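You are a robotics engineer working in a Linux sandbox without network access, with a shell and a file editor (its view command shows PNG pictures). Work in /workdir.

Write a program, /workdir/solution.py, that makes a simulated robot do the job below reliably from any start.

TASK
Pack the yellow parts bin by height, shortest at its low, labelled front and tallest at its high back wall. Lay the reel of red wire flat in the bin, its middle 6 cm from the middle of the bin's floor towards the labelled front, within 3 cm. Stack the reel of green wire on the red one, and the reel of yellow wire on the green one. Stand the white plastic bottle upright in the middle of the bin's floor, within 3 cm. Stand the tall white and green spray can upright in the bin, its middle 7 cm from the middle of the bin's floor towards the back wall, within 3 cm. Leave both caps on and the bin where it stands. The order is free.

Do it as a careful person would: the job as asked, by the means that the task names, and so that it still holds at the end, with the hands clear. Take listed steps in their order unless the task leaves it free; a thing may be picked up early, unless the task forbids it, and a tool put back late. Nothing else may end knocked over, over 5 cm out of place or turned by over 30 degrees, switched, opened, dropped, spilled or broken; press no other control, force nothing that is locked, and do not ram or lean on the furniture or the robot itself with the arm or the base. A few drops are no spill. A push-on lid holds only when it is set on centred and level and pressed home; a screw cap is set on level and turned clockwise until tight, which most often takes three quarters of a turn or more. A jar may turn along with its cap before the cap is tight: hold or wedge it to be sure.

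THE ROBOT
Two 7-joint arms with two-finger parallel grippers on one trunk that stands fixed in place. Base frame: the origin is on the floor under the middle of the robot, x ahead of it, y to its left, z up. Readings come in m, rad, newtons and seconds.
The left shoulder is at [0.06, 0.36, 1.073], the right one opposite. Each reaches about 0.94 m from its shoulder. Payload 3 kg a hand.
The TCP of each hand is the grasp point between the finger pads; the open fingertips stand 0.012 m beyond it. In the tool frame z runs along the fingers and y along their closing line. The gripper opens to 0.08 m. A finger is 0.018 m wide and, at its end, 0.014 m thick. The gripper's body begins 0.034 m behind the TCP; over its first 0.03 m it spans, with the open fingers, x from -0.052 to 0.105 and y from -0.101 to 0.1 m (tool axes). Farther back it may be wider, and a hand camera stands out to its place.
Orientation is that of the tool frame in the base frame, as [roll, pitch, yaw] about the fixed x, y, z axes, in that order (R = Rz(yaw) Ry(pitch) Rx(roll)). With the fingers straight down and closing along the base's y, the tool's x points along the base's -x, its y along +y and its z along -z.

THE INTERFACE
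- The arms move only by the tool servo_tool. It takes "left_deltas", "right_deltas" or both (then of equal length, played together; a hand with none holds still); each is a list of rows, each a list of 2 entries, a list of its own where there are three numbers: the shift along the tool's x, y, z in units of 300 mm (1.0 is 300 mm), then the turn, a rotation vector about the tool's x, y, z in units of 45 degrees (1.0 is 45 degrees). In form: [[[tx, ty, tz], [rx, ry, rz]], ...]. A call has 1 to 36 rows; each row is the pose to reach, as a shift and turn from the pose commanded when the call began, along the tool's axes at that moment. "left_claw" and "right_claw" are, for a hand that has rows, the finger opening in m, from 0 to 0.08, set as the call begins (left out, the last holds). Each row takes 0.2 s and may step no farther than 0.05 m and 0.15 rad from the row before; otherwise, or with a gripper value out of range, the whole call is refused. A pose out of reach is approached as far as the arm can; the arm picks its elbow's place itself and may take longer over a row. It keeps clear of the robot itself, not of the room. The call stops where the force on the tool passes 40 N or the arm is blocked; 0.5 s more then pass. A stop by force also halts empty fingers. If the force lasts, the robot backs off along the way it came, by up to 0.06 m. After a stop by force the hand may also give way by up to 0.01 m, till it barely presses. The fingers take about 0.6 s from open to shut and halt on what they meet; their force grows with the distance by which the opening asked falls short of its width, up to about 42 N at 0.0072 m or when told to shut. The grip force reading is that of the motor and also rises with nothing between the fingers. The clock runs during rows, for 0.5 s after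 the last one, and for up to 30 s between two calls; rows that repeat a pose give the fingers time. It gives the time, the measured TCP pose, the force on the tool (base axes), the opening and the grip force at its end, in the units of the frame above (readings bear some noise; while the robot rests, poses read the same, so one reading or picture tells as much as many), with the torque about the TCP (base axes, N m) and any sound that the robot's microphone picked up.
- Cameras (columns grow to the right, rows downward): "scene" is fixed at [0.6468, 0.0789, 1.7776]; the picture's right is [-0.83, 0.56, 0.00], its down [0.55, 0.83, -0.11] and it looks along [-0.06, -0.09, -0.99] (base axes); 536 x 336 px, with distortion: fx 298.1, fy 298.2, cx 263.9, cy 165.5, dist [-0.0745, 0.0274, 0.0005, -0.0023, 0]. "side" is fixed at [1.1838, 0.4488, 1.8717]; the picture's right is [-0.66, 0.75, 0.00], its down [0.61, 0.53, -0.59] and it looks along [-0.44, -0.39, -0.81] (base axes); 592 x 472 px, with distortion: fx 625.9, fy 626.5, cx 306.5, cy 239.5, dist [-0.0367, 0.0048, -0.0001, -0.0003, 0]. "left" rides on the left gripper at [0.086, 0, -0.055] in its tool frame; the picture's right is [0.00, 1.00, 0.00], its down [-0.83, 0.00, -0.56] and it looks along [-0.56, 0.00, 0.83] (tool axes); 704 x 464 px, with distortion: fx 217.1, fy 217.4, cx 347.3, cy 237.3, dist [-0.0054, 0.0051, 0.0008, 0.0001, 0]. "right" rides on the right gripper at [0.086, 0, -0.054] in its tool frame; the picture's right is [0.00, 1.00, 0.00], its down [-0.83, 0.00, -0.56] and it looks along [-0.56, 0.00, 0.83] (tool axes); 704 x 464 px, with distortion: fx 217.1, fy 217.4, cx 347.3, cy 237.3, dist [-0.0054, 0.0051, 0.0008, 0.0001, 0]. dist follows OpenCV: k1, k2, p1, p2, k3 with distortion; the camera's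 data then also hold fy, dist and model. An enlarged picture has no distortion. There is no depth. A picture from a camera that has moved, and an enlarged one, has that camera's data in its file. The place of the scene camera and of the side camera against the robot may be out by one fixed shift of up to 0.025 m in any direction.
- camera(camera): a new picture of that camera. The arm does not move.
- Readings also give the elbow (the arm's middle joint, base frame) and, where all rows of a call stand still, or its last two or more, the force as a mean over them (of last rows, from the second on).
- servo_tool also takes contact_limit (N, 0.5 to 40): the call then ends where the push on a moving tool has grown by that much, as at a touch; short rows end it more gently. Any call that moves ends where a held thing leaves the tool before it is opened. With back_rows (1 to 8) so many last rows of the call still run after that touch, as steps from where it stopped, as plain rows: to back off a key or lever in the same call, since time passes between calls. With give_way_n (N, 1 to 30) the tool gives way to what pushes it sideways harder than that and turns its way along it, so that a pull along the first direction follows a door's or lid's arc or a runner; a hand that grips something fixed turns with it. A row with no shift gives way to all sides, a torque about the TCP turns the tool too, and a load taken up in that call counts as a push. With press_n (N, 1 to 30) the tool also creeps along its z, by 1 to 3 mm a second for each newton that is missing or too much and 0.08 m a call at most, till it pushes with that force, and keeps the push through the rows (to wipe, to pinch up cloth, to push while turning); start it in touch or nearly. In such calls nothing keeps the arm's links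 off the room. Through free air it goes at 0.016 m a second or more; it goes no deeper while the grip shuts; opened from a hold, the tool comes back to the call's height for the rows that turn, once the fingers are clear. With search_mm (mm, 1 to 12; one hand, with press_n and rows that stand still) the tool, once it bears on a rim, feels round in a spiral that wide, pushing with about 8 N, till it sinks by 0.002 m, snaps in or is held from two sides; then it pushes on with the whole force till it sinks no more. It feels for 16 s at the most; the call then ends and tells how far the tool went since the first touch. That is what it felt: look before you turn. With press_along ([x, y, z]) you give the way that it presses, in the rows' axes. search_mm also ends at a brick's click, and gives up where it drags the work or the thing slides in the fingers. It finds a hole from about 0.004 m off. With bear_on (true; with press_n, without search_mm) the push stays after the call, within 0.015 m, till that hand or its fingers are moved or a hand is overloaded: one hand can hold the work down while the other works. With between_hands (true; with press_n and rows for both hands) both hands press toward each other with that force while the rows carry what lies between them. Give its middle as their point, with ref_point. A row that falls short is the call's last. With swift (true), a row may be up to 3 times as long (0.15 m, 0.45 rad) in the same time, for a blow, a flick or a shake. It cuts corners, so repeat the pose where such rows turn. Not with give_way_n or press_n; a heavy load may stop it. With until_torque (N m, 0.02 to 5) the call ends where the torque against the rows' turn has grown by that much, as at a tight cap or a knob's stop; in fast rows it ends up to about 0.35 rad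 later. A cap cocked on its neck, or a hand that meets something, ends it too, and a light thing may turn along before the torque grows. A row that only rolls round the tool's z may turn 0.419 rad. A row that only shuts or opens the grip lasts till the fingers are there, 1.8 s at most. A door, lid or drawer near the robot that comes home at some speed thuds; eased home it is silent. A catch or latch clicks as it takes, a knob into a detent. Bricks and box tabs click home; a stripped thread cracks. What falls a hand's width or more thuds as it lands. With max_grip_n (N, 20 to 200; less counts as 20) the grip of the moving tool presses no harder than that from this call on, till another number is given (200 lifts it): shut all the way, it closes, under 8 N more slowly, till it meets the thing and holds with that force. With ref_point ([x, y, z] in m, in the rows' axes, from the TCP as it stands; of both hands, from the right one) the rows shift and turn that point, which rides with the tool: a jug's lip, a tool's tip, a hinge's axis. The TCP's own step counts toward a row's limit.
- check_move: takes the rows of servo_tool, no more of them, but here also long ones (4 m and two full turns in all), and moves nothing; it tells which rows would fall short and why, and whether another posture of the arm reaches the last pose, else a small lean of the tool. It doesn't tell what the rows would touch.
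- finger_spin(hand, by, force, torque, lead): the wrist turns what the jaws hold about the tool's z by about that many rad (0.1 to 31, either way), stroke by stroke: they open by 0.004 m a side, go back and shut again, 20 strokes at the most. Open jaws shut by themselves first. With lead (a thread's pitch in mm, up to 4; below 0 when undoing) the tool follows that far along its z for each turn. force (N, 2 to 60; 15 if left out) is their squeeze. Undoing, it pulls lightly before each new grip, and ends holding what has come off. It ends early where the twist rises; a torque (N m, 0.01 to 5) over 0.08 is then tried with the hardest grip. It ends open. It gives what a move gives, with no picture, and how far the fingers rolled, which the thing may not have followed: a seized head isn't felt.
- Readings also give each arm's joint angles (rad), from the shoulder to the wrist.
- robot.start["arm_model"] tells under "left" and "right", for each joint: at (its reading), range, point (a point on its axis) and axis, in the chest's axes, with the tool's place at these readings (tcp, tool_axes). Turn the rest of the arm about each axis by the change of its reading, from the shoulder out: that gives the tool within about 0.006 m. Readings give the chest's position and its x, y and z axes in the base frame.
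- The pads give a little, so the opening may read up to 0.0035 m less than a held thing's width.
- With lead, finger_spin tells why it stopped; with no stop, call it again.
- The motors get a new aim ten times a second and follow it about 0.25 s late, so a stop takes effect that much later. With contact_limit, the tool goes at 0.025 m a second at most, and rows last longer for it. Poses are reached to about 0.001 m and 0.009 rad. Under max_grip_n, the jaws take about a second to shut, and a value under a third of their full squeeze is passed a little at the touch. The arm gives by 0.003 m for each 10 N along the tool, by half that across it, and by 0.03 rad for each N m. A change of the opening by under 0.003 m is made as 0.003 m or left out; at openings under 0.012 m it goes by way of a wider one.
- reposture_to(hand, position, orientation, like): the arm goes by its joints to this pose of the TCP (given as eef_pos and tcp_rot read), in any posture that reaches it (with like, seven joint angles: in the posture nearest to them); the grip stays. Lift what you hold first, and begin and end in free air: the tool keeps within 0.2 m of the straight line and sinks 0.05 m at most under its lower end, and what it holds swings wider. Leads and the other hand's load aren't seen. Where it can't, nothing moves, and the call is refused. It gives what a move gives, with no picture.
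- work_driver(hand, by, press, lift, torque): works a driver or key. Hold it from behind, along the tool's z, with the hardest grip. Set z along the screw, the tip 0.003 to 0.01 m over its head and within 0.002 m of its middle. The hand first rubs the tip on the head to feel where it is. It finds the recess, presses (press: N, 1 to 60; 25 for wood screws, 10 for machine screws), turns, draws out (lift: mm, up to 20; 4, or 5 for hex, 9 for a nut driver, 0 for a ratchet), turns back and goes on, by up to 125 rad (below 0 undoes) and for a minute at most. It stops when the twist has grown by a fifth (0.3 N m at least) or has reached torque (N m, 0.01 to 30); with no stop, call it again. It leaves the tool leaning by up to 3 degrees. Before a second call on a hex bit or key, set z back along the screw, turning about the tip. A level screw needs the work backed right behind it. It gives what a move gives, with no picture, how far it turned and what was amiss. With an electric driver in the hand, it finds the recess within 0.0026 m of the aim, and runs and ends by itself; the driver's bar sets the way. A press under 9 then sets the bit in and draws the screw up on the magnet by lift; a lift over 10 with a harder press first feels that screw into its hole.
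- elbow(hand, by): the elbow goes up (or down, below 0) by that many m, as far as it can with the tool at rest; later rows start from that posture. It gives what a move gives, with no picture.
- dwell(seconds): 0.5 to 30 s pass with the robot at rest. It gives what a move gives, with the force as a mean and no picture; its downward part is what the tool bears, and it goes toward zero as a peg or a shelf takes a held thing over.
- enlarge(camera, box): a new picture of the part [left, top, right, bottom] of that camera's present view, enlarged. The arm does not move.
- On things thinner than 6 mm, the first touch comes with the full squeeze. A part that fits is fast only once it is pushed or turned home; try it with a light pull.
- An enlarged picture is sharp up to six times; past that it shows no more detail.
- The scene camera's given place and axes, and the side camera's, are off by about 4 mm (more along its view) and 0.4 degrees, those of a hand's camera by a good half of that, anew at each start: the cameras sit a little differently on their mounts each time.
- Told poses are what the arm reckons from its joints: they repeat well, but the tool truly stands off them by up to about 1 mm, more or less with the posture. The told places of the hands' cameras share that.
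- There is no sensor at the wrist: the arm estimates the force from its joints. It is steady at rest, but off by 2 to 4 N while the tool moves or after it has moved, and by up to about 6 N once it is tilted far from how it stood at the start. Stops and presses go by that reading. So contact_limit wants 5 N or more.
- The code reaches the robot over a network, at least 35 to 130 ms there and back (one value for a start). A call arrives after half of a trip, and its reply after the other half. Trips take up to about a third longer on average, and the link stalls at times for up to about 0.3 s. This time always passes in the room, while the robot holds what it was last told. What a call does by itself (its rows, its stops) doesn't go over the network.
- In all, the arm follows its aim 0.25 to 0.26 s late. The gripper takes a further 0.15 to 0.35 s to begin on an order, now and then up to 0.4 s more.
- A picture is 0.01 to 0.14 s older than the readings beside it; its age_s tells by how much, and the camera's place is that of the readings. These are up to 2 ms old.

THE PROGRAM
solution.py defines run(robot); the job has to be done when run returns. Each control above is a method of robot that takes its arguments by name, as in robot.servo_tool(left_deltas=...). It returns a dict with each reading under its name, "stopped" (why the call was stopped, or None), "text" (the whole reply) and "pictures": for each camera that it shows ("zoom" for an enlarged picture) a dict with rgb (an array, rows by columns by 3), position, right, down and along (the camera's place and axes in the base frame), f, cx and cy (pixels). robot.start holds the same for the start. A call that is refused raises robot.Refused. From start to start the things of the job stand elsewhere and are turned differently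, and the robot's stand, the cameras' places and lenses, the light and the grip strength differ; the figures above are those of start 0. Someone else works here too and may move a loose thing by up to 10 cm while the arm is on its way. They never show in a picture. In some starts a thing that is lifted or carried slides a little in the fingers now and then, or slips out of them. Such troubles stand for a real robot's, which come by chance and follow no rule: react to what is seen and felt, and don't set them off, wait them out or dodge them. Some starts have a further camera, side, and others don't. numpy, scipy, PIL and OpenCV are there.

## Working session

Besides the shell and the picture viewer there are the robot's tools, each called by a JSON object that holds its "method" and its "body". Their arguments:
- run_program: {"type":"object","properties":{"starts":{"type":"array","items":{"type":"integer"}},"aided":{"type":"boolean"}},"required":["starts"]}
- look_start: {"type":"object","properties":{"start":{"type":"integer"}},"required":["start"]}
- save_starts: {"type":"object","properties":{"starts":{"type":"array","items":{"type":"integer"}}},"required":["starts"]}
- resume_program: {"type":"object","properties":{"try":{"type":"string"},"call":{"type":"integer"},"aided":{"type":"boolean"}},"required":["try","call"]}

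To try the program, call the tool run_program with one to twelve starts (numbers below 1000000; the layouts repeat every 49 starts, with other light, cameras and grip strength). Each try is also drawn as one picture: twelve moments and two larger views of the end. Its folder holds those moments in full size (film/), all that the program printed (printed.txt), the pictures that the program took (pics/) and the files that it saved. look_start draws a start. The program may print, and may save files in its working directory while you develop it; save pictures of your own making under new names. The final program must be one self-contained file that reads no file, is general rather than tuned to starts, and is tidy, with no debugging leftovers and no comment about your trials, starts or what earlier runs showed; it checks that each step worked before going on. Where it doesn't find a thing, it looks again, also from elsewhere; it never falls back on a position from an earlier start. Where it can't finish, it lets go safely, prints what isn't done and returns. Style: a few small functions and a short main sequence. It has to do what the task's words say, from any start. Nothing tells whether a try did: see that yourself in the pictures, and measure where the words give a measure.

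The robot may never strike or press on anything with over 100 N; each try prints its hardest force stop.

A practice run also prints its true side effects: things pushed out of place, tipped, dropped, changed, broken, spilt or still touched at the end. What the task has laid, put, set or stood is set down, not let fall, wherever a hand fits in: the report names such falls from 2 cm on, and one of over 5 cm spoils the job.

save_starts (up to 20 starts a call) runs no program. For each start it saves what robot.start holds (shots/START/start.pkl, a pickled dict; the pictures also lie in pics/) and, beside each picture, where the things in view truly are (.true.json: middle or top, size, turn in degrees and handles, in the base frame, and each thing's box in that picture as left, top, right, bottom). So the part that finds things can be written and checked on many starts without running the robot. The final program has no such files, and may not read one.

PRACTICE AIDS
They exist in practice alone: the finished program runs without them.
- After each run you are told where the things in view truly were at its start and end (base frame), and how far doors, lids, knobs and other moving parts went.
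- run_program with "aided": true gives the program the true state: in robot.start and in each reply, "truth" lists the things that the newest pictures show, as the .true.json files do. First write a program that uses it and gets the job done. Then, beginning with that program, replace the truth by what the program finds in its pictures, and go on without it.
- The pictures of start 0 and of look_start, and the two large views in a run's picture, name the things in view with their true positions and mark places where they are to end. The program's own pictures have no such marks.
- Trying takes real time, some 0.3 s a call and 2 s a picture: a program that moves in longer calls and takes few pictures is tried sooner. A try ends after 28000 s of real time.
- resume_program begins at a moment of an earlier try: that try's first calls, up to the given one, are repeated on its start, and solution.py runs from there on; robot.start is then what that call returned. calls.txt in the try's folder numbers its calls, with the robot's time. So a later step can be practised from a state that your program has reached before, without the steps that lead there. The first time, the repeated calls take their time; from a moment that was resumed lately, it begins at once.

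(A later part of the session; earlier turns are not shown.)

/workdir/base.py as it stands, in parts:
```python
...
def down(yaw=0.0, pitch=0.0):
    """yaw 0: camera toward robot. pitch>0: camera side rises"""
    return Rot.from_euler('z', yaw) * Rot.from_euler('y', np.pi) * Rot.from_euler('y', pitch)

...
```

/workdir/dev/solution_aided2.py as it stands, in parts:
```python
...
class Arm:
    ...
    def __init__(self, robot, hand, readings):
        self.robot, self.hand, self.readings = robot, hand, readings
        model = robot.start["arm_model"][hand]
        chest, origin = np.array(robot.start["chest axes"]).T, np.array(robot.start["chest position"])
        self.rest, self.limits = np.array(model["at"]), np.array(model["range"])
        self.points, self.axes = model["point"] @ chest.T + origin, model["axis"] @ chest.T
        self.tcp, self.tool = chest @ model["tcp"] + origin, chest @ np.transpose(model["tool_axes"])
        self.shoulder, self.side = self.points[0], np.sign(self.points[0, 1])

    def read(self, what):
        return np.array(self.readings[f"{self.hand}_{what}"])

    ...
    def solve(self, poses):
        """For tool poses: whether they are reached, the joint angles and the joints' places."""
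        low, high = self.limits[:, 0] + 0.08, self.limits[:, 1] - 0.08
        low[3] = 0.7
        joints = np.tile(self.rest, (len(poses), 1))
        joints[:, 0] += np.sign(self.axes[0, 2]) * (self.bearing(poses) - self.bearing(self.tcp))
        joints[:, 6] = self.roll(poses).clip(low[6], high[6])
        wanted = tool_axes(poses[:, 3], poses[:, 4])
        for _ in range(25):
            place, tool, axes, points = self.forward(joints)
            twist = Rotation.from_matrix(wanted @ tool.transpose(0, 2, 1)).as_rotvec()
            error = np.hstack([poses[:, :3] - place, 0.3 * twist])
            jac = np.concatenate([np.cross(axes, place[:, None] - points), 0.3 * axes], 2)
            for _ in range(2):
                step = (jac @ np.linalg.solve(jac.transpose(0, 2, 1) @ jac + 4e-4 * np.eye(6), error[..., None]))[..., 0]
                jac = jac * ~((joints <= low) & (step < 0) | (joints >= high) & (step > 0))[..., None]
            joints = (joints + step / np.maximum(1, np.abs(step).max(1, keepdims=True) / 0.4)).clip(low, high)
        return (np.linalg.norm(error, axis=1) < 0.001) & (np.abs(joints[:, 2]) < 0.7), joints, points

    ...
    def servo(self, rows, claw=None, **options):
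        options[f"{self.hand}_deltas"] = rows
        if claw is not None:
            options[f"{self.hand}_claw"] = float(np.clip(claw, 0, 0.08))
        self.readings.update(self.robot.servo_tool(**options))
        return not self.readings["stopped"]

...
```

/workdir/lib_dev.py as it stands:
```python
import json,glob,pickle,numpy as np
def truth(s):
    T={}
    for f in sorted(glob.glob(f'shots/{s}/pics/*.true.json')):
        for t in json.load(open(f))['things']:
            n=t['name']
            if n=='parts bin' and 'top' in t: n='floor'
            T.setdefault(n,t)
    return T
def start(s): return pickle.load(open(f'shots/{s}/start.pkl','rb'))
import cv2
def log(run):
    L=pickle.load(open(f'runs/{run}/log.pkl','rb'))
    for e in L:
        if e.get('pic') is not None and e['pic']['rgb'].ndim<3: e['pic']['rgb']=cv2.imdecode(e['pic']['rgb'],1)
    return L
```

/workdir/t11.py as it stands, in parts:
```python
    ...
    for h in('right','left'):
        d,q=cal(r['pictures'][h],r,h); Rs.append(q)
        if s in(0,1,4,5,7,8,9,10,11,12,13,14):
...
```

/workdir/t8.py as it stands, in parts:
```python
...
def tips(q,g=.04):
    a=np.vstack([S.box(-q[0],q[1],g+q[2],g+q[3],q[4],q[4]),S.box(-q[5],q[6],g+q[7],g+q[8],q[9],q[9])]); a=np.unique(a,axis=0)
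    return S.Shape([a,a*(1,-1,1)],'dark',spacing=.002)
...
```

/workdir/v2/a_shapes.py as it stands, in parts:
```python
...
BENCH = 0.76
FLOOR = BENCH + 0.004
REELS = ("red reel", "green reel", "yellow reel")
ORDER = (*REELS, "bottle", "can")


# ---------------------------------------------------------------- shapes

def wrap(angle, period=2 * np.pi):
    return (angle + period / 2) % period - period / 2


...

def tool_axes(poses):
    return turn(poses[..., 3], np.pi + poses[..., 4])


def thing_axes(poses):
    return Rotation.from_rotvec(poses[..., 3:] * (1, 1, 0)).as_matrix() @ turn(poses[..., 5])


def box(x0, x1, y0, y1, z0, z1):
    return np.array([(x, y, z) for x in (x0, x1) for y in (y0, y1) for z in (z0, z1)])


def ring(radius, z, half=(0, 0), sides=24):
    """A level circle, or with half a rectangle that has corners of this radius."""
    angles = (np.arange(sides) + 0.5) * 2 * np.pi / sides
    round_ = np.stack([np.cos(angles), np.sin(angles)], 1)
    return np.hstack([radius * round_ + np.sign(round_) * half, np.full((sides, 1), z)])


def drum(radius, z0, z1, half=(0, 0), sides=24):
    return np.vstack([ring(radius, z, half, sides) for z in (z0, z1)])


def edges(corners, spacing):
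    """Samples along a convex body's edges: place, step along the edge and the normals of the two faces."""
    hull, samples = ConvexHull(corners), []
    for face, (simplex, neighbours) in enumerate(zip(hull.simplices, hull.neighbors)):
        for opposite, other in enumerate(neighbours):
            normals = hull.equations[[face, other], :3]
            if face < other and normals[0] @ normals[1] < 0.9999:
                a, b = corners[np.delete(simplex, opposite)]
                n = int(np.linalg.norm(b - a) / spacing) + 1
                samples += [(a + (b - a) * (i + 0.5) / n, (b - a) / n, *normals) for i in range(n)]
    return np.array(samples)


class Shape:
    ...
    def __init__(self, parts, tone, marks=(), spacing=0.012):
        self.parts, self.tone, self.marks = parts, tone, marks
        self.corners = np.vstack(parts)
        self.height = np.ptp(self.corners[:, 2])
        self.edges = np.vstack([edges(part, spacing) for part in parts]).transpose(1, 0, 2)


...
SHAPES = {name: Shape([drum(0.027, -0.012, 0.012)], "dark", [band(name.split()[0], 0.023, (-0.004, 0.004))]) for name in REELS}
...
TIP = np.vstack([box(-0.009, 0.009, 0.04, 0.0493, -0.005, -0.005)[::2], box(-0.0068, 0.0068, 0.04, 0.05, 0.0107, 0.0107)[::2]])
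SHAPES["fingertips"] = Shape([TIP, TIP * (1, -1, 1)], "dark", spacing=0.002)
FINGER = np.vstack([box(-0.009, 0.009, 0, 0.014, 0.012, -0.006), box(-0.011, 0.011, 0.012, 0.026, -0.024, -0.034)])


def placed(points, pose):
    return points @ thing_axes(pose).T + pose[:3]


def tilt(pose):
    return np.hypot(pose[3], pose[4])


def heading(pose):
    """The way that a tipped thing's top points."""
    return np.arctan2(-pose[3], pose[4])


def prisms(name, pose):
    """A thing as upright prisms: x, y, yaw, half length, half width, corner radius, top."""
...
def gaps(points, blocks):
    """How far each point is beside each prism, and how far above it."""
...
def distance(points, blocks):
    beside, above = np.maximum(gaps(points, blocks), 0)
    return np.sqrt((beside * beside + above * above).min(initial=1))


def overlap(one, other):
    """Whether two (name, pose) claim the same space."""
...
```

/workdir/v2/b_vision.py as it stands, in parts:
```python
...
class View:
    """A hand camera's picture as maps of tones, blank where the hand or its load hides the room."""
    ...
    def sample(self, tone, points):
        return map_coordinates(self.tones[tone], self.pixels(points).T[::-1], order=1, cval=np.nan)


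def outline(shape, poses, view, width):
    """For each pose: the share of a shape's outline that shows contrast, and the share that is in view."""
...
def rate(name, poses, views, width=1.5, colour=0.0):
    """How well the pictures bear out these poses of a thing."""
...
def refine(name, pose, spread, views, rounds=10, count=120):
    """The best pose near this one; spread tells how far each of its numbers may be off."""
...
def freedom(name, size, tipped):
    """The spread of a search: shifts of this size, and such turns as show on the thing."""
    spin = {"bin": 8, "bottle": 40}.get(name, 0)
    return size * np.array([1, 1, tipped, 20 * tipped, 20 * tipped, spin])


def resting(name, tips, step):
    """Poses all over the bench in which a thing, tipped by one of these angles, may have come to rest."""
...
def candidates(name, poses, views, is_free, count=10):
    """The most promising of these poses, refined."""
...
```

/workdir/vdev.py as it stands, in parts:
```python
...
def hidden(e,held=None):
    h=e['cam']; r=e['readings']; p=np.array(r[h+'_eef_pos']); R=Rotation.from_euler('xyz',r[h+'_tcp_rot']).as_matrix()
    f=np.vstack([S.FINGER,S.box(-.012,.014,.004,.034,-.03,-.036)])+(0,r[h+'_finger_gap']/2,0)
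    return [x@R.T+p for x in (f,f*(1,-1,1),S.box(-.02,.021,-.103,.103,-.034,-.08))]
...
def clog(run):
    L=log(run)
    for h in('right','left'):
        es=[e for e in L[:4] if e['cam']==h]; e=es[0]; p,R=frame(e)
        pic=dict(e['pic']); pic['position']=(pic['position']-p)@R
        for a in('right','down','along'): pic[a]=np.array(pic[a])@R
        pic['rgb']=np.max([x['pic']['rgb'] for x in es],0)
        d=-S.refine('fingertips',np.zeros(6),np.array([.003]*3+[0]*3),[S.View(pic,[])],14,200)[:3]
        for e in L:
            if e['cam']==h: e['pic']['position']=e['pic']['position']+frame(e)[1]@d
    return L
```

```bash
cd /workdir && python3 - <<'E'
s=open('v2/a_shapes.py').read()
a=s.index('FINGER = np'); b=s.index('def placed')
s=s[:a]+'''FINGER = np.vstack([box(-0.009, 0.009, 0, 0.014, 0.012, -0.006), box(-0.012, 0.014, 0.008, 0.032, -0.03, -0.036)])
PALM = np.vstack([box(-0.017, 0.017, -0.097, 0.097, -0.034, -0.04), box(-0.021, 0.021, -0.103, 0.103, -0.046, -0.11),
                  drum(0.032, -0.092, -0.107, sides=12)])
HAND = np.vstack([skin(part, 0.006) for part in (
    PALM, box(-0.052, -0.028, -0.017, 0.017, -0.045, -0.083),
    np.vstack([drum(0.044, -0.109, -0.17, sides=16), box(-0.033, 0.033, -0.088, 0.088, -0.113, -0.14)]),
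    slab(0.02, (0.097, -0.049), (0.112, -0.071), (0.091, -0.086), (0.076, -0.064)),
    slab(0.008, (0.028, -0.089), (0.033, -0.101), (0.08, -0.067), (0.085, -0.079)))])
FINGER_SKIN = skin(FINGER, 0.004)


def both_fingers(points, gap):
    return [(points + (0, gap / 2, 0)) * (1, side, 1) for side in (1, -1)]


def hand_points(gap):
    return np.vstack([HAND, *both_fingers(FINGER_SKIN, gap)])


def carried(points, tool):
    return points @ tool_axes(tool).T + tool[:3]


def raised(pose, by):
    return pose + by * (np.arange(len(pose)) == 2)


'''+s[b:]
s=s.replace('''def edges(''','''def slab(half_width, *profile):
    return np.array([(x, y, z) for x, z in profile for y in (-half_width, half_width)])


def skin(corners, spacing):
    """Points spread over a convex body's surface."""
    points = [corners]
    for a, b, c in corners[ConvexHull(corners).simplices]:
        n = int(np.linalg.norm([a - b, b - c, c - a], axis=1).max() / spacing * 1.5) + 2
        i, j = np.mgrid[0:1:n * 1j, 0:1:n * 1j].reshape(2, -1, 1)
        points.append((a + i * (b - a) + j * (c - a))[(i + j <= 1.001)[:, 0]])
    points = np.vstack(points)
    return points[np.unique(np.round(points / spacing), axis=0, return_index=True)[1]]


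def edges(''')
s=s.replace('''ORDER = (*REELS, "bottle", "can")
''','''ORDER = (*REELS, "bottle", "can")
# Where each thing is gripped, along its axis from its middle, and how wide it is there.
GRIP = {**dict.fromkeys(REELS, (0.013, 0.053)), "bottle": (0.0515, 0.03), "can": (0.0755, 0.052)}
TRAVEL = BENCH + 0.26
''')
s=s.replace("        self.edges = np.vstack","        self.skin = np.vstack([skin(part, 0.008) for part in parts])\n        self.edges = np.vstack")
open('v2/a_shapes.py','w').write(s)
E
cat > v2/c_arm.py <<'E'


# ---------------------------------------------------------------- arms

class Arm:
    """One arm: its camera, its kinematics and its moves."""

    def __init__(self, robot, hand, readings):
        self.robot, self.hand, self.readings = robot, hand, readings
        model = robot.start["arm_model"][hand]
        chest, origin = np.array(robot.start["chest axes"]).T, np.array(robot.start["chest position"])
        self.rest, self.limits = np.array(model["at"]), np.array(model["range"])
        self.points, self.axes = model["point"] @ chest.T + origin, model["axis"] @ chest.T
        self.tcp, self.tool = chest @ model["tcp"] + origin, chest @ np.transpose(model["tool_axes"])
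        self.shoulder, self.side = self.points[0], np.sign(self.points[0, 1])
        self.camera_shift = self.calibrate(robot.start["pictures"][hand])

    def read(self, what):
        return np.array(self.readings[f"{self.hand}_{what}"])

    def frame(self):
        return self.read("eef_pos"), Rotation.from_euler("xyz", self.read("tcp_rot")).as_matrix()

    def pose(self):
        place, axes = self.frame()
        yaw = np.arctan2(-axes[0, 1], axes[1, 1])
        return np.array([*place, yaw, np.arctan2(axes[2, 0], -axes[2, 2])])

    def calibrate(self, picture):
        """How far the camera sits off its told place, from where it sees the open fingertips."""
        place, axes = self.frame()
        own = {axis: picture[axis] @ axes for axis in ("right", "down", "along")}
        view = View({**picture, **own, "position": (picture["position"] - place) @ axes}, [])
        return -refine("fingertips", np.zeros(6), np.array([0.003] * 3 + [0] * 3), [view], 14, 200)[:3]

    def look(self):
        picture = self.robot.camera(camera=self.hand)["pictures"][self.hand]
        place, axes = self.frame()
        hidden = [part @ axes.T + place for part in (PALM[:16], *both_fingers(FINGER, self.read("finger_gap")))]
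        return View({**picture, "position": picture["position"] + axes @ self.camera_shift}, hidden)

    def forward(self, joints):
        spin, shift, axes, points = np.tile(np.eye(3), (len(joints), 1, 1)), 0, [], []
        for axis, point, angle in zip(self.axes, self.points, (joints - self.rest).T):
            axes.append(spin @ axis)
            points.append(spin @ point + shift)
            spin = spin @ Rotation.from_rotvec(angle[:, None] * axis).as_matrix()
            shift = points[-1] - spin @ point
        return spin @ self.tcp + shift, spin @ self.tool, np.stack(axes, 1), np.stack(points, 1)

    def bearing(self, places):
        return np.arctan2(places[..., 1] - self.shoulder[1], places[..., 0] - self.shoulder[0])

    def solve(self, poses):
        """For tool poses: whether they are reached with room to spare, the joint angles and the joints' places."""
        low, high = self.limits[:, 0] + 0.08, self.limits[:, 1] - 0.08
        low[3] = 0.7
        swing, middle = self.bearing(poses) - self.bearing(self.tcp), self.limits[6].mean()
        twist = poses[:, 3] - np.arctan2(-self.tool[0, 1], self.tool[1, 1]) - swing
        joints = np.tile(self.rest, (len(poses), 1))
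        joints[:, 0] += np.sign(self.axes[0, 2]) * swing
        joints[:, 6] = middle + wrap(self.rest[6] + np.sign(self.axes[6, 2]) * twist - middle)
        for _ in range(20):
            place, tool, axes, points = self.forward(joints)
            twist = Rotation.from_matrix(tool_axes(poses) @ tool.transpose(0, 2, 1)).as_rotvec()
            error = np.hstack([poses[:, :3] - place, 0.3 * twist])
            jacobian = np.concatenate([np.cross(axes, place[:, None] - points), 0.3 * axes], 2)
            square = jacobian.transpose(0, 2, 1) @ jacobian + 4e-4 * np.eye(6)
            step = (jacobian @ np.linalg.solve(square, error[..., None]))[..., 0]
            joints = (joints + step / np.maximum(1, np.abs(step).max(1, keepdims=True) / 0.4)).clip(low, high)
        spare = (np.abs(joints[:, 2]) < 0.7) & (np.abs(joints[:, 6] - middle) < np.ptp(self.limits[6]) / 2 - 0.25)
        return spare & (np.linalg.norm(error, axis=1) < 0.001), joints, points

    def line(self, start, goal, roll=None):
        """Poses from start to goal, turning the way that the last joint (now at roll) allows and staying in reach."""
        goal = np.array(goal, float)
        first, last = self.solve(np.array([start, goal]))[1][:, 6]
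        spin = np.sign(self.axes[6, 2]) * (last - (first if roll is None else roll)) + self.bearing(goal) - self.bearing(start)
        goal[3] = start[3] + spin + wrap(goal[3] - start[3] - spin)
        count = int(max(np.linalg.norm(goal[:3] - start[:3]) / 0.01, np.hypot(*(goal - start)[3:]) / 0.05)) + 2
        poses = np.linspace(start, goal, count)
        wrists = poses[:, :3] - 0.207 * tool_axes(poses)[:, :, 2] - self.shoulder
        reach = np.linalg.norm(wrists, axis=1)
        excess = np.maximum(reach - np.maximum(0.77, np.linspace(reach[0], reach[-1], count)), 0)
        poses[:, :2] -= wrists[:, :2] * (excess / reach)[:, None]
        return poses

    def servo(self, rows, claw=None, **options):
        options[f"{self.hand}_deltas"] = np.reshape(rows, (-1, 2, 3)).tolist()
        if claw is not None:
            options[f"{self.hand}_claw"] = float(min(claw, 0.08))
        self.readings.update(self.robot.servo_tool(**options))
        return not self.readings["stopped"]

    def follow(self, poses, step=0.045, **options):
        """Pass through tool poses in even rows; False if the arm was stopped or fell short."""
        while len(poses):
            place, axes = self.frame()
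            turns = Rotation.from_matrix(axes.T @ tool_axes(poses)).as_rotvec()
            way = np.vstack([np.zeros(6), np.hstack([(poses[:, :3] - place) @ axes, turns])])
            strides = np.linalg.norm(np.diff(way, axis=0).reshape(-1, 2, 3), axis=2)
            rows = np.append(0, np.cumsum((strides / (step, 0.135)).max(1)))
            end = max(np.searchsorted(rows, 22) - 1, 1)
            marks = np.linspace(0, rows[end], int(rows[end]) + 2)[1:]
            way = np.transpose([np.interp(marks, rows, column) for column in way.T]) / np.repeat([0.3, np.pi / 4], 3)
            if not self.servo(way, **options) or np.linalg.norm(self.pose()[:3] - poses[end - 1, :3]) > 0.008:
                return False
            poses = poses[end:]
        return True

    def move(self, goal, **options):
        return self.follow(self.line(self.pose(), goal, self.read("joint angles")[6])[1:], **options)

    def rise(self, height):
        pose = self.pose()
        return pose[2] > height - 0.005 or self.move(raised(pose, height - pose[2]))

    def fly(self, goal, claw=0.08):
        """Take the empty hand to a high pose, over everything on the bench."""
        return self.rise(TRAVEL) and self.move(goal, claw=claw)

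    def park(self):
        goal = np.array([0.42, self.side * 0.45, 1.12, 0, 0])
        if np.linalg.norm(self.pose()[:3] - goal[:3]) > 0.01:
            self.fly(goal)

    def fingers(self, gap):
        self.servo(np.zeros((4, 6)), claw=gap)

    def holds(self, name):
        return abs(self.read("finger_gap") - GRIP[name][1]) < 0.005
E
cat > v2/d_world.py <<'E'


# ---------------------------------------------------------------- where things are

class Bench:
    """The poses of the job's things, and the pictures that they were last all seen in."""

    def __init__(self):
        self.poses, self.views = {}, []

    def blocks(self, *without):
        return [block for name, pose in self.poses.items() if name not in without for block in prisms(name, pose)]

    def in_bin(self, along, across):
        return placed(np.array([along, across, 0]), self.poses["bin"])[:2]

    def bin_place(self, pose):
        """A place from the middle of the bin: towards its back wall, and across."""
        return ((pose[:3] - self.poses["bin"][:3]) @ thing_axes(self.poses["bin"]))[:2]

    def inside(self, pose):
        return "bin" in self.poses and (np.abs(self.bin_place(pose)) < (0.11, 0.07)).all()

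    def settled(self, name, pose):
        """A nearly upright pose made upright, on the bench, the bin's floor or other reels."""
        if tilt(pose) > 0.14:
            return pose
        ground = (FLOOR if name != "bin" and self.inside(pose) else BENCH) + SHAPES[name].height / 2
        layers = np.round((pose[2] - ground) / 0.024).clip(0, 2 * (name in REELS))
        return np.array([*pose[:2], ground + 0.024 * layers, 0, 0, pose[5]])

    def in_sight(self, name, view):
        pose = self.poses[name]
        ray = np.linspace(pose[:3] + (0, 0, 0.5 * SHAPES[name].height * np.cos(tilt(pose))), view.place, 150)[2:]
        hidden = name != "bin" and distance(ray, self.blocks(name)) == 0
        return not hidden and outline(SHAPES[name], pose[None], view, 1.5)[1][0] > 0.5

    def sighting(self, name, views, size=0.005):
        """A thing's pose as these views have it, if it is still about where it was."""
        old = self.poses[name]
        spread = freedom(name, size, tilt(old) > 0)
        spread[2] = size * (len(views) > 1 and name != "bin")
        pose = refine(name, old, spread, views)
        near = np.linalg.norm(pose[:2] - old[:2]) < 3 * size and abs(pose[2] - old[2]) < 0.011
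        return self.settled(name, pose) if near and rate(name, pose[None], views)[0] > STILL_THERE[name] else None

    def covered(self, name, pose):
        """Whether a reel that was here still bears another."""
        return any(np.linalg.norm(self.poses[other][:3] - raised(pose, 0.024)[:3]) < 0.02 for other in REELS
                   if name in REELS and other != name and other in self.poses)

    def is_free(self, name, pose):
        return not any(overlap((name, pose), thing) for thing in self.poses.items() if thing[0] != "bin")

    def search(self, names, tips, last):
        """Look all over the bench for things of one shape."""
        kind = names[0]
        poses = candidates(kind, resting(kind, tips, 0.03 if kind == "bin" else 0.02 if tips[0] else 0.015), self.views,
                           lambda pose: self.is_free(kind, pose))
        for name in set(REELS) & set(last) if kind in REELS else ():
            poses += [refine(kind, raised(last[name], by), freedom(kind, 0.006, True), self.views) for by in (0, 0.024)]
        poses = np.array([self.settled(kind, pose) for pose in poses])
        return [(rating, name, pose) for name in names for rating, pose in zip(rate(name, poses, self.views, colour=0.5), poses)]

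    def update(self, views, doubted=()):
        """Confirm each thing at its place, and search for those that are not there. Gives the ones not found."""
        last, self.views, kept = dict(self.poses), views, {}
        for name in set(last) - set(doubted):
            clear = [view for view in views if self.in_sight(name, view)]
            kept[name] = self.sighting(name, clear) if len(clear) > 1 else None
        self.poses = {name: pose for name, pose in kept.items() if pose is not None}
        for group in (("bin",), ("can",), ("bottle",), REELS):
            self.infer(last)
            names = [name for name in group if name not in self.poses]
            found = self.search(names, [0], last) if names else []
            if names and group != ("bin",) and (last or min(best_ratings(found).values()) < SURE[names[0]]):
                found += self.search(names, [np.pi / 2, 0.6], {})
            for rating, name, pose in sorted(found, key=lambda item: -item[0]):
                if name not in self.poses and rating > SURE[name] and (name == "bin" or self.is_free(name, pose)):
                    self.poses[name] = pose
                    self.infer(last)
        return [name for name in ("bin", *ORDER) if name not in self.poses]

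    def infer(self, last):
        for name in reversed(REELS):
            if name in last and name not in self.poses and self.covered(name, last[name]):
                self.poses[name] = last[name]

    def unchanged(self, view, target):
        """Check the things that one picture shows, and take the target's pose from it."""
        for name in self.poses:
            if self.in_sight(name, view):
                pose = self.sighting(name, [view])
                if pose is None:
                    return False
                if name == target:
                    self.poses[name] = pose
        return True

    def goals(self, name):
        """Where a thing may be put in the bin, best first, as places of its middle."""
        if name in REELS[1:]:
            lower = self.poses[ORDER[ORDER.index(name) - 1]]
            shifts = [(0, 0), (0.005, 0), (0, 0.005), (0, -0.005)]
            return [(*self.in_bin(*self.bin_place(lower) + shift), lower[2] + 0.024) for shift in shifts]
        places = {"red reel": [(-0.051, 0.014), (-0.051, -0.014)], "bottle": [(0.009, 0), (0.017, 0)],
                  "can": [(0.072, 0), (0.078, 0)]}[name]
        return [(*self.in_bin(*place), FLOOR + SHAPES[name].height / 2) for place in places]

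    def in_place(self, name):
        pose, index = self.poses[name], ORDER.index(name)
        if name in REELS[1:]:
            lower = self.poses[ORDER[index - 1]]
            near = np.linalg.norm(pose[:3] - raised(lower, 0.024)[:3]) < 0.012
        else:
            along = {"red reel": -0.06, "bottle": 0, "can": 0.07}[name]
            near = np.linalg.norm(self.bin_place(pose) - (along, 0)) < 0.025 and pose[2] < FLOOR + SHAPES[name].height / 2 + 0.01
        return near and not tilt(pose)

    def spare_spots(self, name):
        """Bare places on the bench with room round them, best first."""
        blocks, spots = self.blocks(), []
        for spot in np.mgrid[0.5:0.85:0.02, -0.55:0.55:0.02, BENCH:BENCH + 1].reshape(3, -1).T:
            patch = np.vstack([ring(radius, 0, sides=12) for radius in (0.02, 0.045, 0.07)]) + spot
            room = distance(spot[None], blocks)
            wood = [np.abs(view.sample("yellow", patch) - 0.1) < 0.55 for view in self.views]
            if room > 0.07 and (np.sum(wood, 0) >= 2).all():
                spots.append((0.25 * np.linalg.norm(spot[:2] - self.poses[name][:2]) - min(room, 0.13), *spot[:2]))
        return [(x, y, BENCH + SHAPES[name].height / 2) for _, x, y in sorted(spots)[:24:4]]


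def best_ratings(found):
    return {name: max(rating for rating, other, _ in found if other == name) for _, name, _ in found}


STILL_THERE = {**dict.fromkeys(REELS, 0.35), "bottle": 0.27, "can": 0.27, "bin": 0.17}
SURE = {**dict.fromkeys(REELS, 0.6), "bottle": 0.75, "can": 0.7, "bin": 0.6}
E
cat > v2/e_plan.py <<'E'


# ---------------------------------------------------------------- planning

def comfort(arm, poses, gap, blocks, least):
    """How good tool poses are, by the room round hand and forearm and the arm's ease; -inf for those that won't do."""
    hand, merit = hand_points(gap), np.full(len(poses), -np.inf)
    reached, joints, points = arm.solve(poses)
    for i in np.flatnonzero(reached):
        body = carried(hand, poses[i])
        forearm = np.vstack([np.linspace(2.07 * points[i, 6] - 1.07 * poses[i, :3], points[i, 5], 4),
                             np.linspace(points[i, 5], points[i, 3], 8)])
        room = min(distance(body, blocks), distance(forearm, blocks) - 0.058, 2 * (body[:, 2].min() - BENCH) + 0.005)
        if room > least:
            overhang = body[body[:, 2] < BENCH + 0.15, 0].max(initial=poses[i, 0]) - poses[i, 0]
            merit[i] = min(room, 0.025) - 0.02 * max(1.1 - joints[i, 3], 0) - 0.08 * overhang
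    return merit


def grasps(name, pose):
    """Tool poses that grip a thing, each with the pitch at which the thing then stands upright."""
    yaws, pitches = np.radians(np.meshgrid(np.arange(0, 360, 10), (-48, -33, -20, -10, 0, 10, 21, 33, 48))).reshape(2, -1)
    upright = np.round(pitches - tilt(pose) * np.cos(yaws), 2)
    keep = (tilt(pose) * np.abs(np.sin(yaws)) < 0.2) & (np.abs(upright) < 1.0)
    point = placed(np.array([0, 0, GRIP[name][0]]), pose)
    return np.array([(*point, yaw + heading(pose), pitch) for yaw, pitch in zip(yaws, pitches)])[keep], upright[keep]


def set_downs(bench, name, goals, pitch):
    """Tool poses that stand a thing at these places, and what each costs for its place's rank."""
    yaws = np.radians(np.arange(0, 360, 10)) + bench.poses["bin"][5]
    poses = []
    for rank, goal in enumerate(goals):
        # On the bin's floor the hand meets the walls before a reel is quite down.
        short = 0.018 * (name in REELS and bench.inside(np.array(goal)) and goal[2] < FLOOR + 0.02)
        poses += [(*goal[:2], goal[2] + GRIP[name][0] + short, yaw, pitch, 0.002 * rank) for yaw in yaws]
    return np.array(poses)[:, :5], np.array(poses)[:, 5]


def carry_path(arm, bench, name, pick, put, roll=None):
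    """The way from pick to over put, no higher than hand and load need to clear things."""
    load = (placed(SHAPES[name].skin, bench.poses[name]) - pick[:3]) @ tool_axes(pick)
    points, blocks = np.vstack([hand_points(GRIP[name][1]), load]), bench.blocks(name)
    poses = arm.line(raised(pick, 0.02), raised(put, 0.02), roll)
    for pose in poses:
        body = carried(points, pose)
        beside, above = gaps(body, blocks)
        pose[2] += max(0.015 - above[beside < 0.022].min(initial=1), BENCH + 0.015 - body[:, 2].min(), 0)
    travelled = np.append(0, np.cumsum(np.linalg.norm(np.diff(poses[:, [0, 1, 3, 4]], axis=0) * (1, 1, 0.1, 0.1), axis=1)))
    poses[:, 2] = (poses[:, 2] - 2 * np.abs(travelled - travelled[:, None])).max(1)
    return poses


def plan(arms, bench, name, goals, jitter):
    """The best (arm, pick, put) that brings a thing to one of these places, or None."""
    pose, blocks, width = bench.poses[name], bench.blocks(name), GRIP[name][1]
    goals = [goal for goal in goals if distance(SHAPES[name].skin * (0.8, 0.8, 1) + goal + (0, 0, 0.006), blocks) > 0]
    picks, upright = grasps(name, pose)
    options = []
    for arm in arms if goals else ():
        take = comfort(arm, picks, width + 0.016, blocks, 0.004) + jitter(len(picks))
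        for pitch in np.unique(upright[np.isfinite(take)]):
            puts, cost = set_downs(bench, name, goals, pitch)
            spin = wrap(puts[:, 3] - picks[:, 3:4])
            merit = take[:, None] + comfort(arm, puts, width + 0.009, blocks, 0.001) - cost - 0.002 * np.abs(spin)
            merit[upright != pitch] = -np.inf
            if name == "bottle" and bench.inside(np.array(goals[0])):
                skew = np.abs(wrap(pose[5] + spin - bench.poses["bin"][5], np.pi))
                merit -= np.where(skew < 0.3, 0.02 * skew, np.inf)
            across = max(-arm.side * pose[1], 0)
            for i, j in zip(*np.unravel_index(np.argsort(-merit, None)[:40:8], merit.shape)):
                options.append((merit[i, j] - 0.004 * abs(pitch) - 0.05 * across, arm, picks[i], puts[j]))
    for merit, arm, pick, put in sorted(options, key=lambda option: -option[0]):
        if np.isfinite(merit):
            ends = [raised(end, max(TRAVEL - end[2], 0.05)) for end in (pick, put)]
            if arm.solve(np.vstack([carry_path(arm, bench, name, pick, put)[::3], ends]))[0].all():
                return arm, pick, put
    return None
E
cat > v2/f_job.py <<'E'


# ---------------------------------------------------------------- the job

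class Job:
    def __init__(self, robot):
        readings = dict(robot.start)
        self.arms = [Arm(robot, hand, readings) for hand in ("right", "left")]
        self.bench, self.fallen, self.mishaps = Bench(), set(), 0
        self.random = np.random.default_rng(0)

    def jitter(self, count):
        """Noise on the merit of grasps, so that one which went wrong isn't chosen every time."""
        return 0.002 * self.mishaps * self.random.standard_normal(count)

    def survey(self, *doubted):
        """Look the bench over with both hands, again from elsewhere while something is missing."""
        last = dict(self.bench.poses)
        for x, shift, z in ((0.63, 0, 1.15), (0.7, 0.06, 1.08), (0.56, -0.06, 1.08), (0.63, 0, 1.15)):
            views = []
            for y in (0.4, 0.14):
                for arm in self.arms:
                    arm.fly([x, arm.side * y + shift, z, 0, 0])
                views += [arm.look() for arm in self.arms]
            missing = self.bench.update(views, doubted)
            if not missing:
                return
            self.bench.poses, doubted = {**last, **self.bench.poses}, missing
        raise Stuck(f"I can't find the {' or the '.join(missing)}")

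    def plan(self, name, goals):
        return plan(self.arms, self.bench, name, goals, self.jitter)

    def approach(self, arm, name, pick):
        """Bring the open fingers round a thing, looking on the way. Gives the pose reached, or None."""
        for other in self.arms:
            if other is not arm:
                other.park()
        planned = placed(np.array([0, 0, GRIP[name][0]]), self.bench.poses[name])
        if not arm.fly(raised(pick, max(TRAVEL - pick[2], 0.08)), GRIP[name][1] + 0.016):
            return None
        for height in (0.05, 0, None):
            if not self.bench.unchanged(arm.look(), name):
                return None
            pick = np.array([*placed(np.array([0, 0, GRIP[name][0]]), self.bench.poses[name]), *pick[3:]])
            if np.linalg.norm(pick[:3] - planned) > 0.009:
                return None
            if height is not None and not arm.move(raised(pick, height), step=0.01, contact_limit=9):
                return None
        return arm.pose()

    def set_down(self, arm, put):
        arm.move(raised(put, -0.006), step=0.003, contact_limit=6)
        arm.fingers(arm.read("finger_gap") + 0.009)

    def transfer(self, name, arm, pick, put):
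        """Take a thing from pick to put; False where something came between."""
        pose = self.bench.poses[name]
        pick = self.approach(arm, name, pick)
        if pick is None:
            return False
        arm.fingers(0)
        if not arm.holds(name):
            arm.fingers(GRIP[name][1] + 0.016)
            return False
        path = carry_path(arm, self.bench, name, pick, put, arm.read("joint angles")[6])
        if not (arm.follow(path, step=0.04) and arm.holds(name) and arm.move(raised(put, 0.02), step=0.03) and arm.holds(name)):
            if arm.holds(name):
                arm.rise(TRAVEL + 0.07)
                arm.move(raised(pick, arm.pose()[2] - pick[2]))
                arm.move(raised(pick, 0.02))
                self.set_down(arm, pick)
            else:
                self.fallen.add(name)
            return False
        self.set_down(arm, put)
        self.fallen.discard(name)
        middle = raised(put[:3], -GRIP[name][0] - 0.018 * (put[2] < FLOOR + 0.045 and name in REELS and self.bench.inside(put)))
        self.bench.poses[name] = self.bench.settled(name, np.array([*middle, 0, 0, pose[5] + put[3] - pick[3]]))
        return arm.rise(max(TRAVEL, put[2] + 0.08)) and self.bench.unchanged(arm.look(), name)

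    def next_transfer(self, name):
        """The move that packs this thing, or else one that makes way for it."""
        bench = self.bench
        direct = self.plan(name, bench.goals(name))
        if direct or bench.in_place(name):
            return direct and (name, *direct)
        later = [other for other in reversed(ORDER[ORDER.index(name) + 1:]) if bench.inside(bench.poses[other])]
        loose = [other for other in ORDER if other != name and not bench.inside(bench.poses[other])]
        loose.sort(key=lambda other: np.linalg.norm(bench.poses[other][:2] - bench.poses[name][:2]))
        for other in (*later, name, *loose[:2]):
            aside = self.plan(other, bench.spare_spots(other))
            if aside:
                return other, *aside
        raise Stuck(f"the hand can't get at the {name}")

    def undone(self):
        return [name for name in ORDER if set(SHAPES) - set(self.bench.poses) - {"fingertips"} or not self.bench.in_place(name)]

    def pack(self):
        for _ in range(30):
            todo = [name for name in ORDER if name in self.fallen or name in self.undone()]
            if not todo:
                self.survey()
                if not self.undone():
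                    return
                continue
            step = self.next_transfer(todo[0])
            if not step:
                self.fallen.discard(todo[0])
            elif not self.transfer(*step):
                self.mishaps += 1
                self.survey(*self.fallen & {step[0]})


class Stuck(Exception):
    pass


def run(robot):
    job = Job(robot)
    try:
        job.survey()
        job.pack()
    except (Stuck, robot.Refused) as reason:
        print(f"Stopped: {reason}")
    for arm in job.arms:
        arm.park()
    print(f"Not done: {', '.join(job.undone())}" if job.undone() else "The bin is packed.")
E
cat > t_plan.py <<'E'
from vdev import *
S=load('a_shapes','b_vision','c_arm','d_world','e_plan','f_job')
TRUE = {"red reel": "red wire reel", "green reel": "green wire reel", "yellow reel": "yellow wire reel","bottle": "alcohol bottle", "can": "activator can", "bin": "parts bin"}
class R: pass
def job(s):
    r=R(); r.start=start(s); j=S.Job(r); T=truth(s)
    for n,t in TRUE.items():
        c=T[t]['centre']; j.bench.poses[n]=np.array([c[0],c[1],S.BENCH+S.SHAPES[n].height/2,0,0,np.radians(T[t]['yaw']+90)])
    return j
if __name__=='__main__':
  for s in eval(sys.argv[1]):
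    j=job(s); o=f'{s:2d}'; t=time.time(); b=j.bench
    for n in S.ORDER:
        p=j.plan(n,b.goals(n)); g=b.goals(n)[0]
        if p:
            arm,pick,put=p; path=S.carry_path(arm,b,n,pick,put)
            o+=f' | {arm.hand[0]} p{np.degrees(pick[4]):3.0f} t{np.degrees(path[-1,3]-path[0,3]):4.0f} {S.distance(S.carried(S.hand_points(S.GRIP[n][1]+.016),pick),b.blocks(n))*1000:3.0f} {S.distance(S.carried(S.hand_points(S.GRIP[n][1]+.009),put),b.blocks(n))*1000:2.0f}'
            g=(*put[:2],g[2])
        else: o+=' | NONE               '
        b.poses[n]=np.array([*g,0,0,b.poses['bin'][5]])
    print(o,round(time.time()-t),flush=True)
E
(python3 t_plan.py 'range(0,39,2)' > dev/p0.txt &  python3 t_plan.py 'range(1,39,2)' > dev/p1.txt; wait); sort -n dev/p0.txt dev/p1.txt
```

```text
 0 | r p 10 t   0  36  2 | r p-10 t  80  27  3 | l p 10 t  70  42 13 | l p  0 t -90  39 23 | r p-33 t   0 350 34 7
 1 | r p 21 t-220  31  4 | r p 10 t-110  11  2 | l p  0 t   0  25 14 | r p 10 t  10  16 20 | r p-33 t   0 291 34 5
 2 | r p 21 t-252  18  4 | NONE                | l p  0 t -72 142 14 | r p  0 t  -2  26 23 | r p-20 t  -2 188 41 3
 3 | NONE                | r p 10 t  46  28  4 | l p  0 t -14  45 14 | r p-10 t -94  30 26 | r p-33 t  -4 224 40 6
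 4 | r p 21 t -45  27  4 | r p  0 t  85  25  3 | l p 10 t  65  36  9 | r p  0 t  45 102 23 | r p 10 t   5  41 37 6
 5 | r p 21 t -30  13  4 | r p  0 t 100  29  3 | l p 10 t  70  46 13 | r p  0 t  10  30 24 | r p-20 t   0 204 41 7
 6 | r p 21 t   9  50  4 | l p  0 t-151  13  3 | l p  0 t  -1  60 14 | r p 10 t  -1  16 20 | r p-20 t  -1 287 36 5
 7 | r p 10 t -20  23  2 | r p  0 t 120  25  3 | l p-10 t   0  26  3 | r p 10 t -30  42 20 | r p-33 t  -0 250 34 6
 8 | NONE                | l p 10 t  50  41  4 | l p  0 t   0  49 14 | r p 21 t  70  66 16 | r p-48 t  -0 304 26 5
 9 | r p 21 t  69  12  4 | r p 21 t  -1  27  4 | l p 21 t  -1  68  9 | r p 10 t  79  75 25 | r p  0 t  -1 186 34 7
10 | r p 21 t -25  16  4 | r p 10 t  -5  21  4 | l p  0 t-235  43 14 | r p 10 t  35  40 20 | r p-33 t  -5 160 37 4
11 | r p 10 t   0  49  2 | r p  0 t  40  27  3 | l p 10 t 170  26 13 | r p 10 t   0  32 20 | r p-33 t  -0 282 34 7
12 | r p 21 t   0  32  4 | l p 21 t  50   8  6 | l p  0 t -70 136 14 | r p  0 t  90  43 23 | r p-20 t   0 293 36 5
13 | r p 21 t  44  27  4 | r p 21 t   4  26  4 | l p 10 t -36  31 13 | r p-10 t  14  32 25 | r p  0 t   4 160 34 6
14 | r p 10 t  70  15  2 | r p 10 t -10  18  4 | l p 10 t  70 137 13 | r p  0 t -60   6 23 | r p-20 t  -0 157 34 5
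15 | r p 21 t  10  47  4 | r p 10 t -60  25  2 | l p  0 t -70  61 14 | r p  0 t -20  76 23 | r p-20 t   0 103 34 6
16 | r p 10 t   0  37  2 | r p  0 t  80  43  3 | l p 10 t 170  31 13 | r p-10 t -60  36 20 | r p-33 t  -0 379 32 6
17 | r p 10 t -50  25  2 | r p  0 t -60  25  2 | l p  0 t -20  67 14 | r p  0 t  20  55 23 | r p  0 t   0 291 34 7
18 | r p 21 t-220  13  4 | r p 10 t-170  29  3 | l p-10 t   0  29 13 | r p 10 t  30  27 20 | r p-33 t  -0 184 37 4
19 | r p 10 t -40  36  2 | r p  0 t  30  26  3 | l p 10 t  70  39 13 | r p  0 t  60  27 23 | r p-20 t   0 143 34 6
20 | r p 10 t  -0  33  2 | r p  0 t  60  31  2 | l p 10 t  70  50 13 | r p-10 t   0  27 25 | r p-33 t   0 328 34 7
21 | r p 10 t  80  24  2 | r p  0 t  90  25  3 | l p 10 t 170  30 13 | r p  0 t 270  38 23 | r p-20 t   0 230 39 6
22 | r p 21 t  10  49  4 | r p 21 t-290  14  4 | l p  0 t -70 104 14 | r p 10 t 270  43 20 | r p-33 t   0 245 34 5
23 | r p 21 t  10  94  4 | r p 21 t -30  14  4 | l p  0 t   0  51 14 | l p  0 t   0  20 24 | r p-33 t   0  47 34 5
24 | r p 10 t -64  27  2 | r p 10 t-194  10  4 | l p  0 t  -4  30 14 | r p  0 t  16  39 23 | r p-10 t  -4 346 40 5
25 | r p 21 t-220  22  4 | r p 21 t  10  39  4 | l p  0 t -70  87 14 | r p-20 t -10 181 16 | r p-33 t   0  35 34 5
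26 | r p 10 t   0  43  2 | r p  0 t  70  20  3 | l p 10 t  70  47 13 | r p  0 t -20  19 23 | r p-20 t   0 275 36 6
27 | r p 21 t-250  24  4 | r p 21 t  20  43  4 | l p  0 t -70  61 14 | r p  0 t  60  35 24 | r p-20 t   0 216 39 6
28 | r p 10 t  -3  29  2 | r p-10 t  67  21  3 | l p  0 t  37  21 14 | r p  0 t -23  30 23 | r p-20 t  -3 245 32 6
29 | r p 10 t  90  31  2 | r p  0 t -30  26  3 | l p 10 t  70 123 13 | r p  0 t   0  34 23 | r p-20 t  -0 211 41 7
30 | r p 21 t  10  41  4 | r p 10 t -60  36  2 | l p  0 t -70  71 14 | r p  0 t  40  27 23 | r p-10 t   0 133 41 7
31 | r p 21 t-270  35  4 | r p 10 t -60  26  2 | l p  0 t   0  28 14 | r p  0 t   0  27 24 | r p-20 t  -0 344 34 6
32 | r p 21 t  10  67  4 | r p 10 t-170  27  3 | l p-10 t   0  27 13 | r p  0 t   0  34 23 | r p-10 t   0 403 36 6
33 | l p 21 t 106  28  4 | r p 21 t  16  25  4 | l p  0 t   6 124 14 | r p 10 t  56  81 25 | r p-20 t  -4 301 32 6
34 | r p 10 t  -0  25  2 | r p 21 t -60  16  6 | l p 10 t 170  25 13 | r p  0 t -10  57 23 | r p-20 t   0 264 36 6
35 | r p 21 t -20  24  4 | r p  0 t  80  28  3 | l p 10 t  70  84 13 | r p  0 t  40  66 23 | r p-10 t   0 423 33 7
36 | r p 10 t  59  57  2 | r p  0 t  49  27  2 | l p  0 t 129  29 14 | r p  0 t  79  45 23 | r p  0 t  -1 326 35 7
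37 | NONE                | r p 21 t  12  33  3 | l p  0 t  12  80 14 | r p 10 t  72  32 25 | r p-33 t   2 163 34 5
38 | r p 21 t  10  51  4 | l p 21 t  50  22  6 | l p  0 t -70 105 14 | r p-20 t  30  33 18 | r p-33 t   0 361 34 5
```

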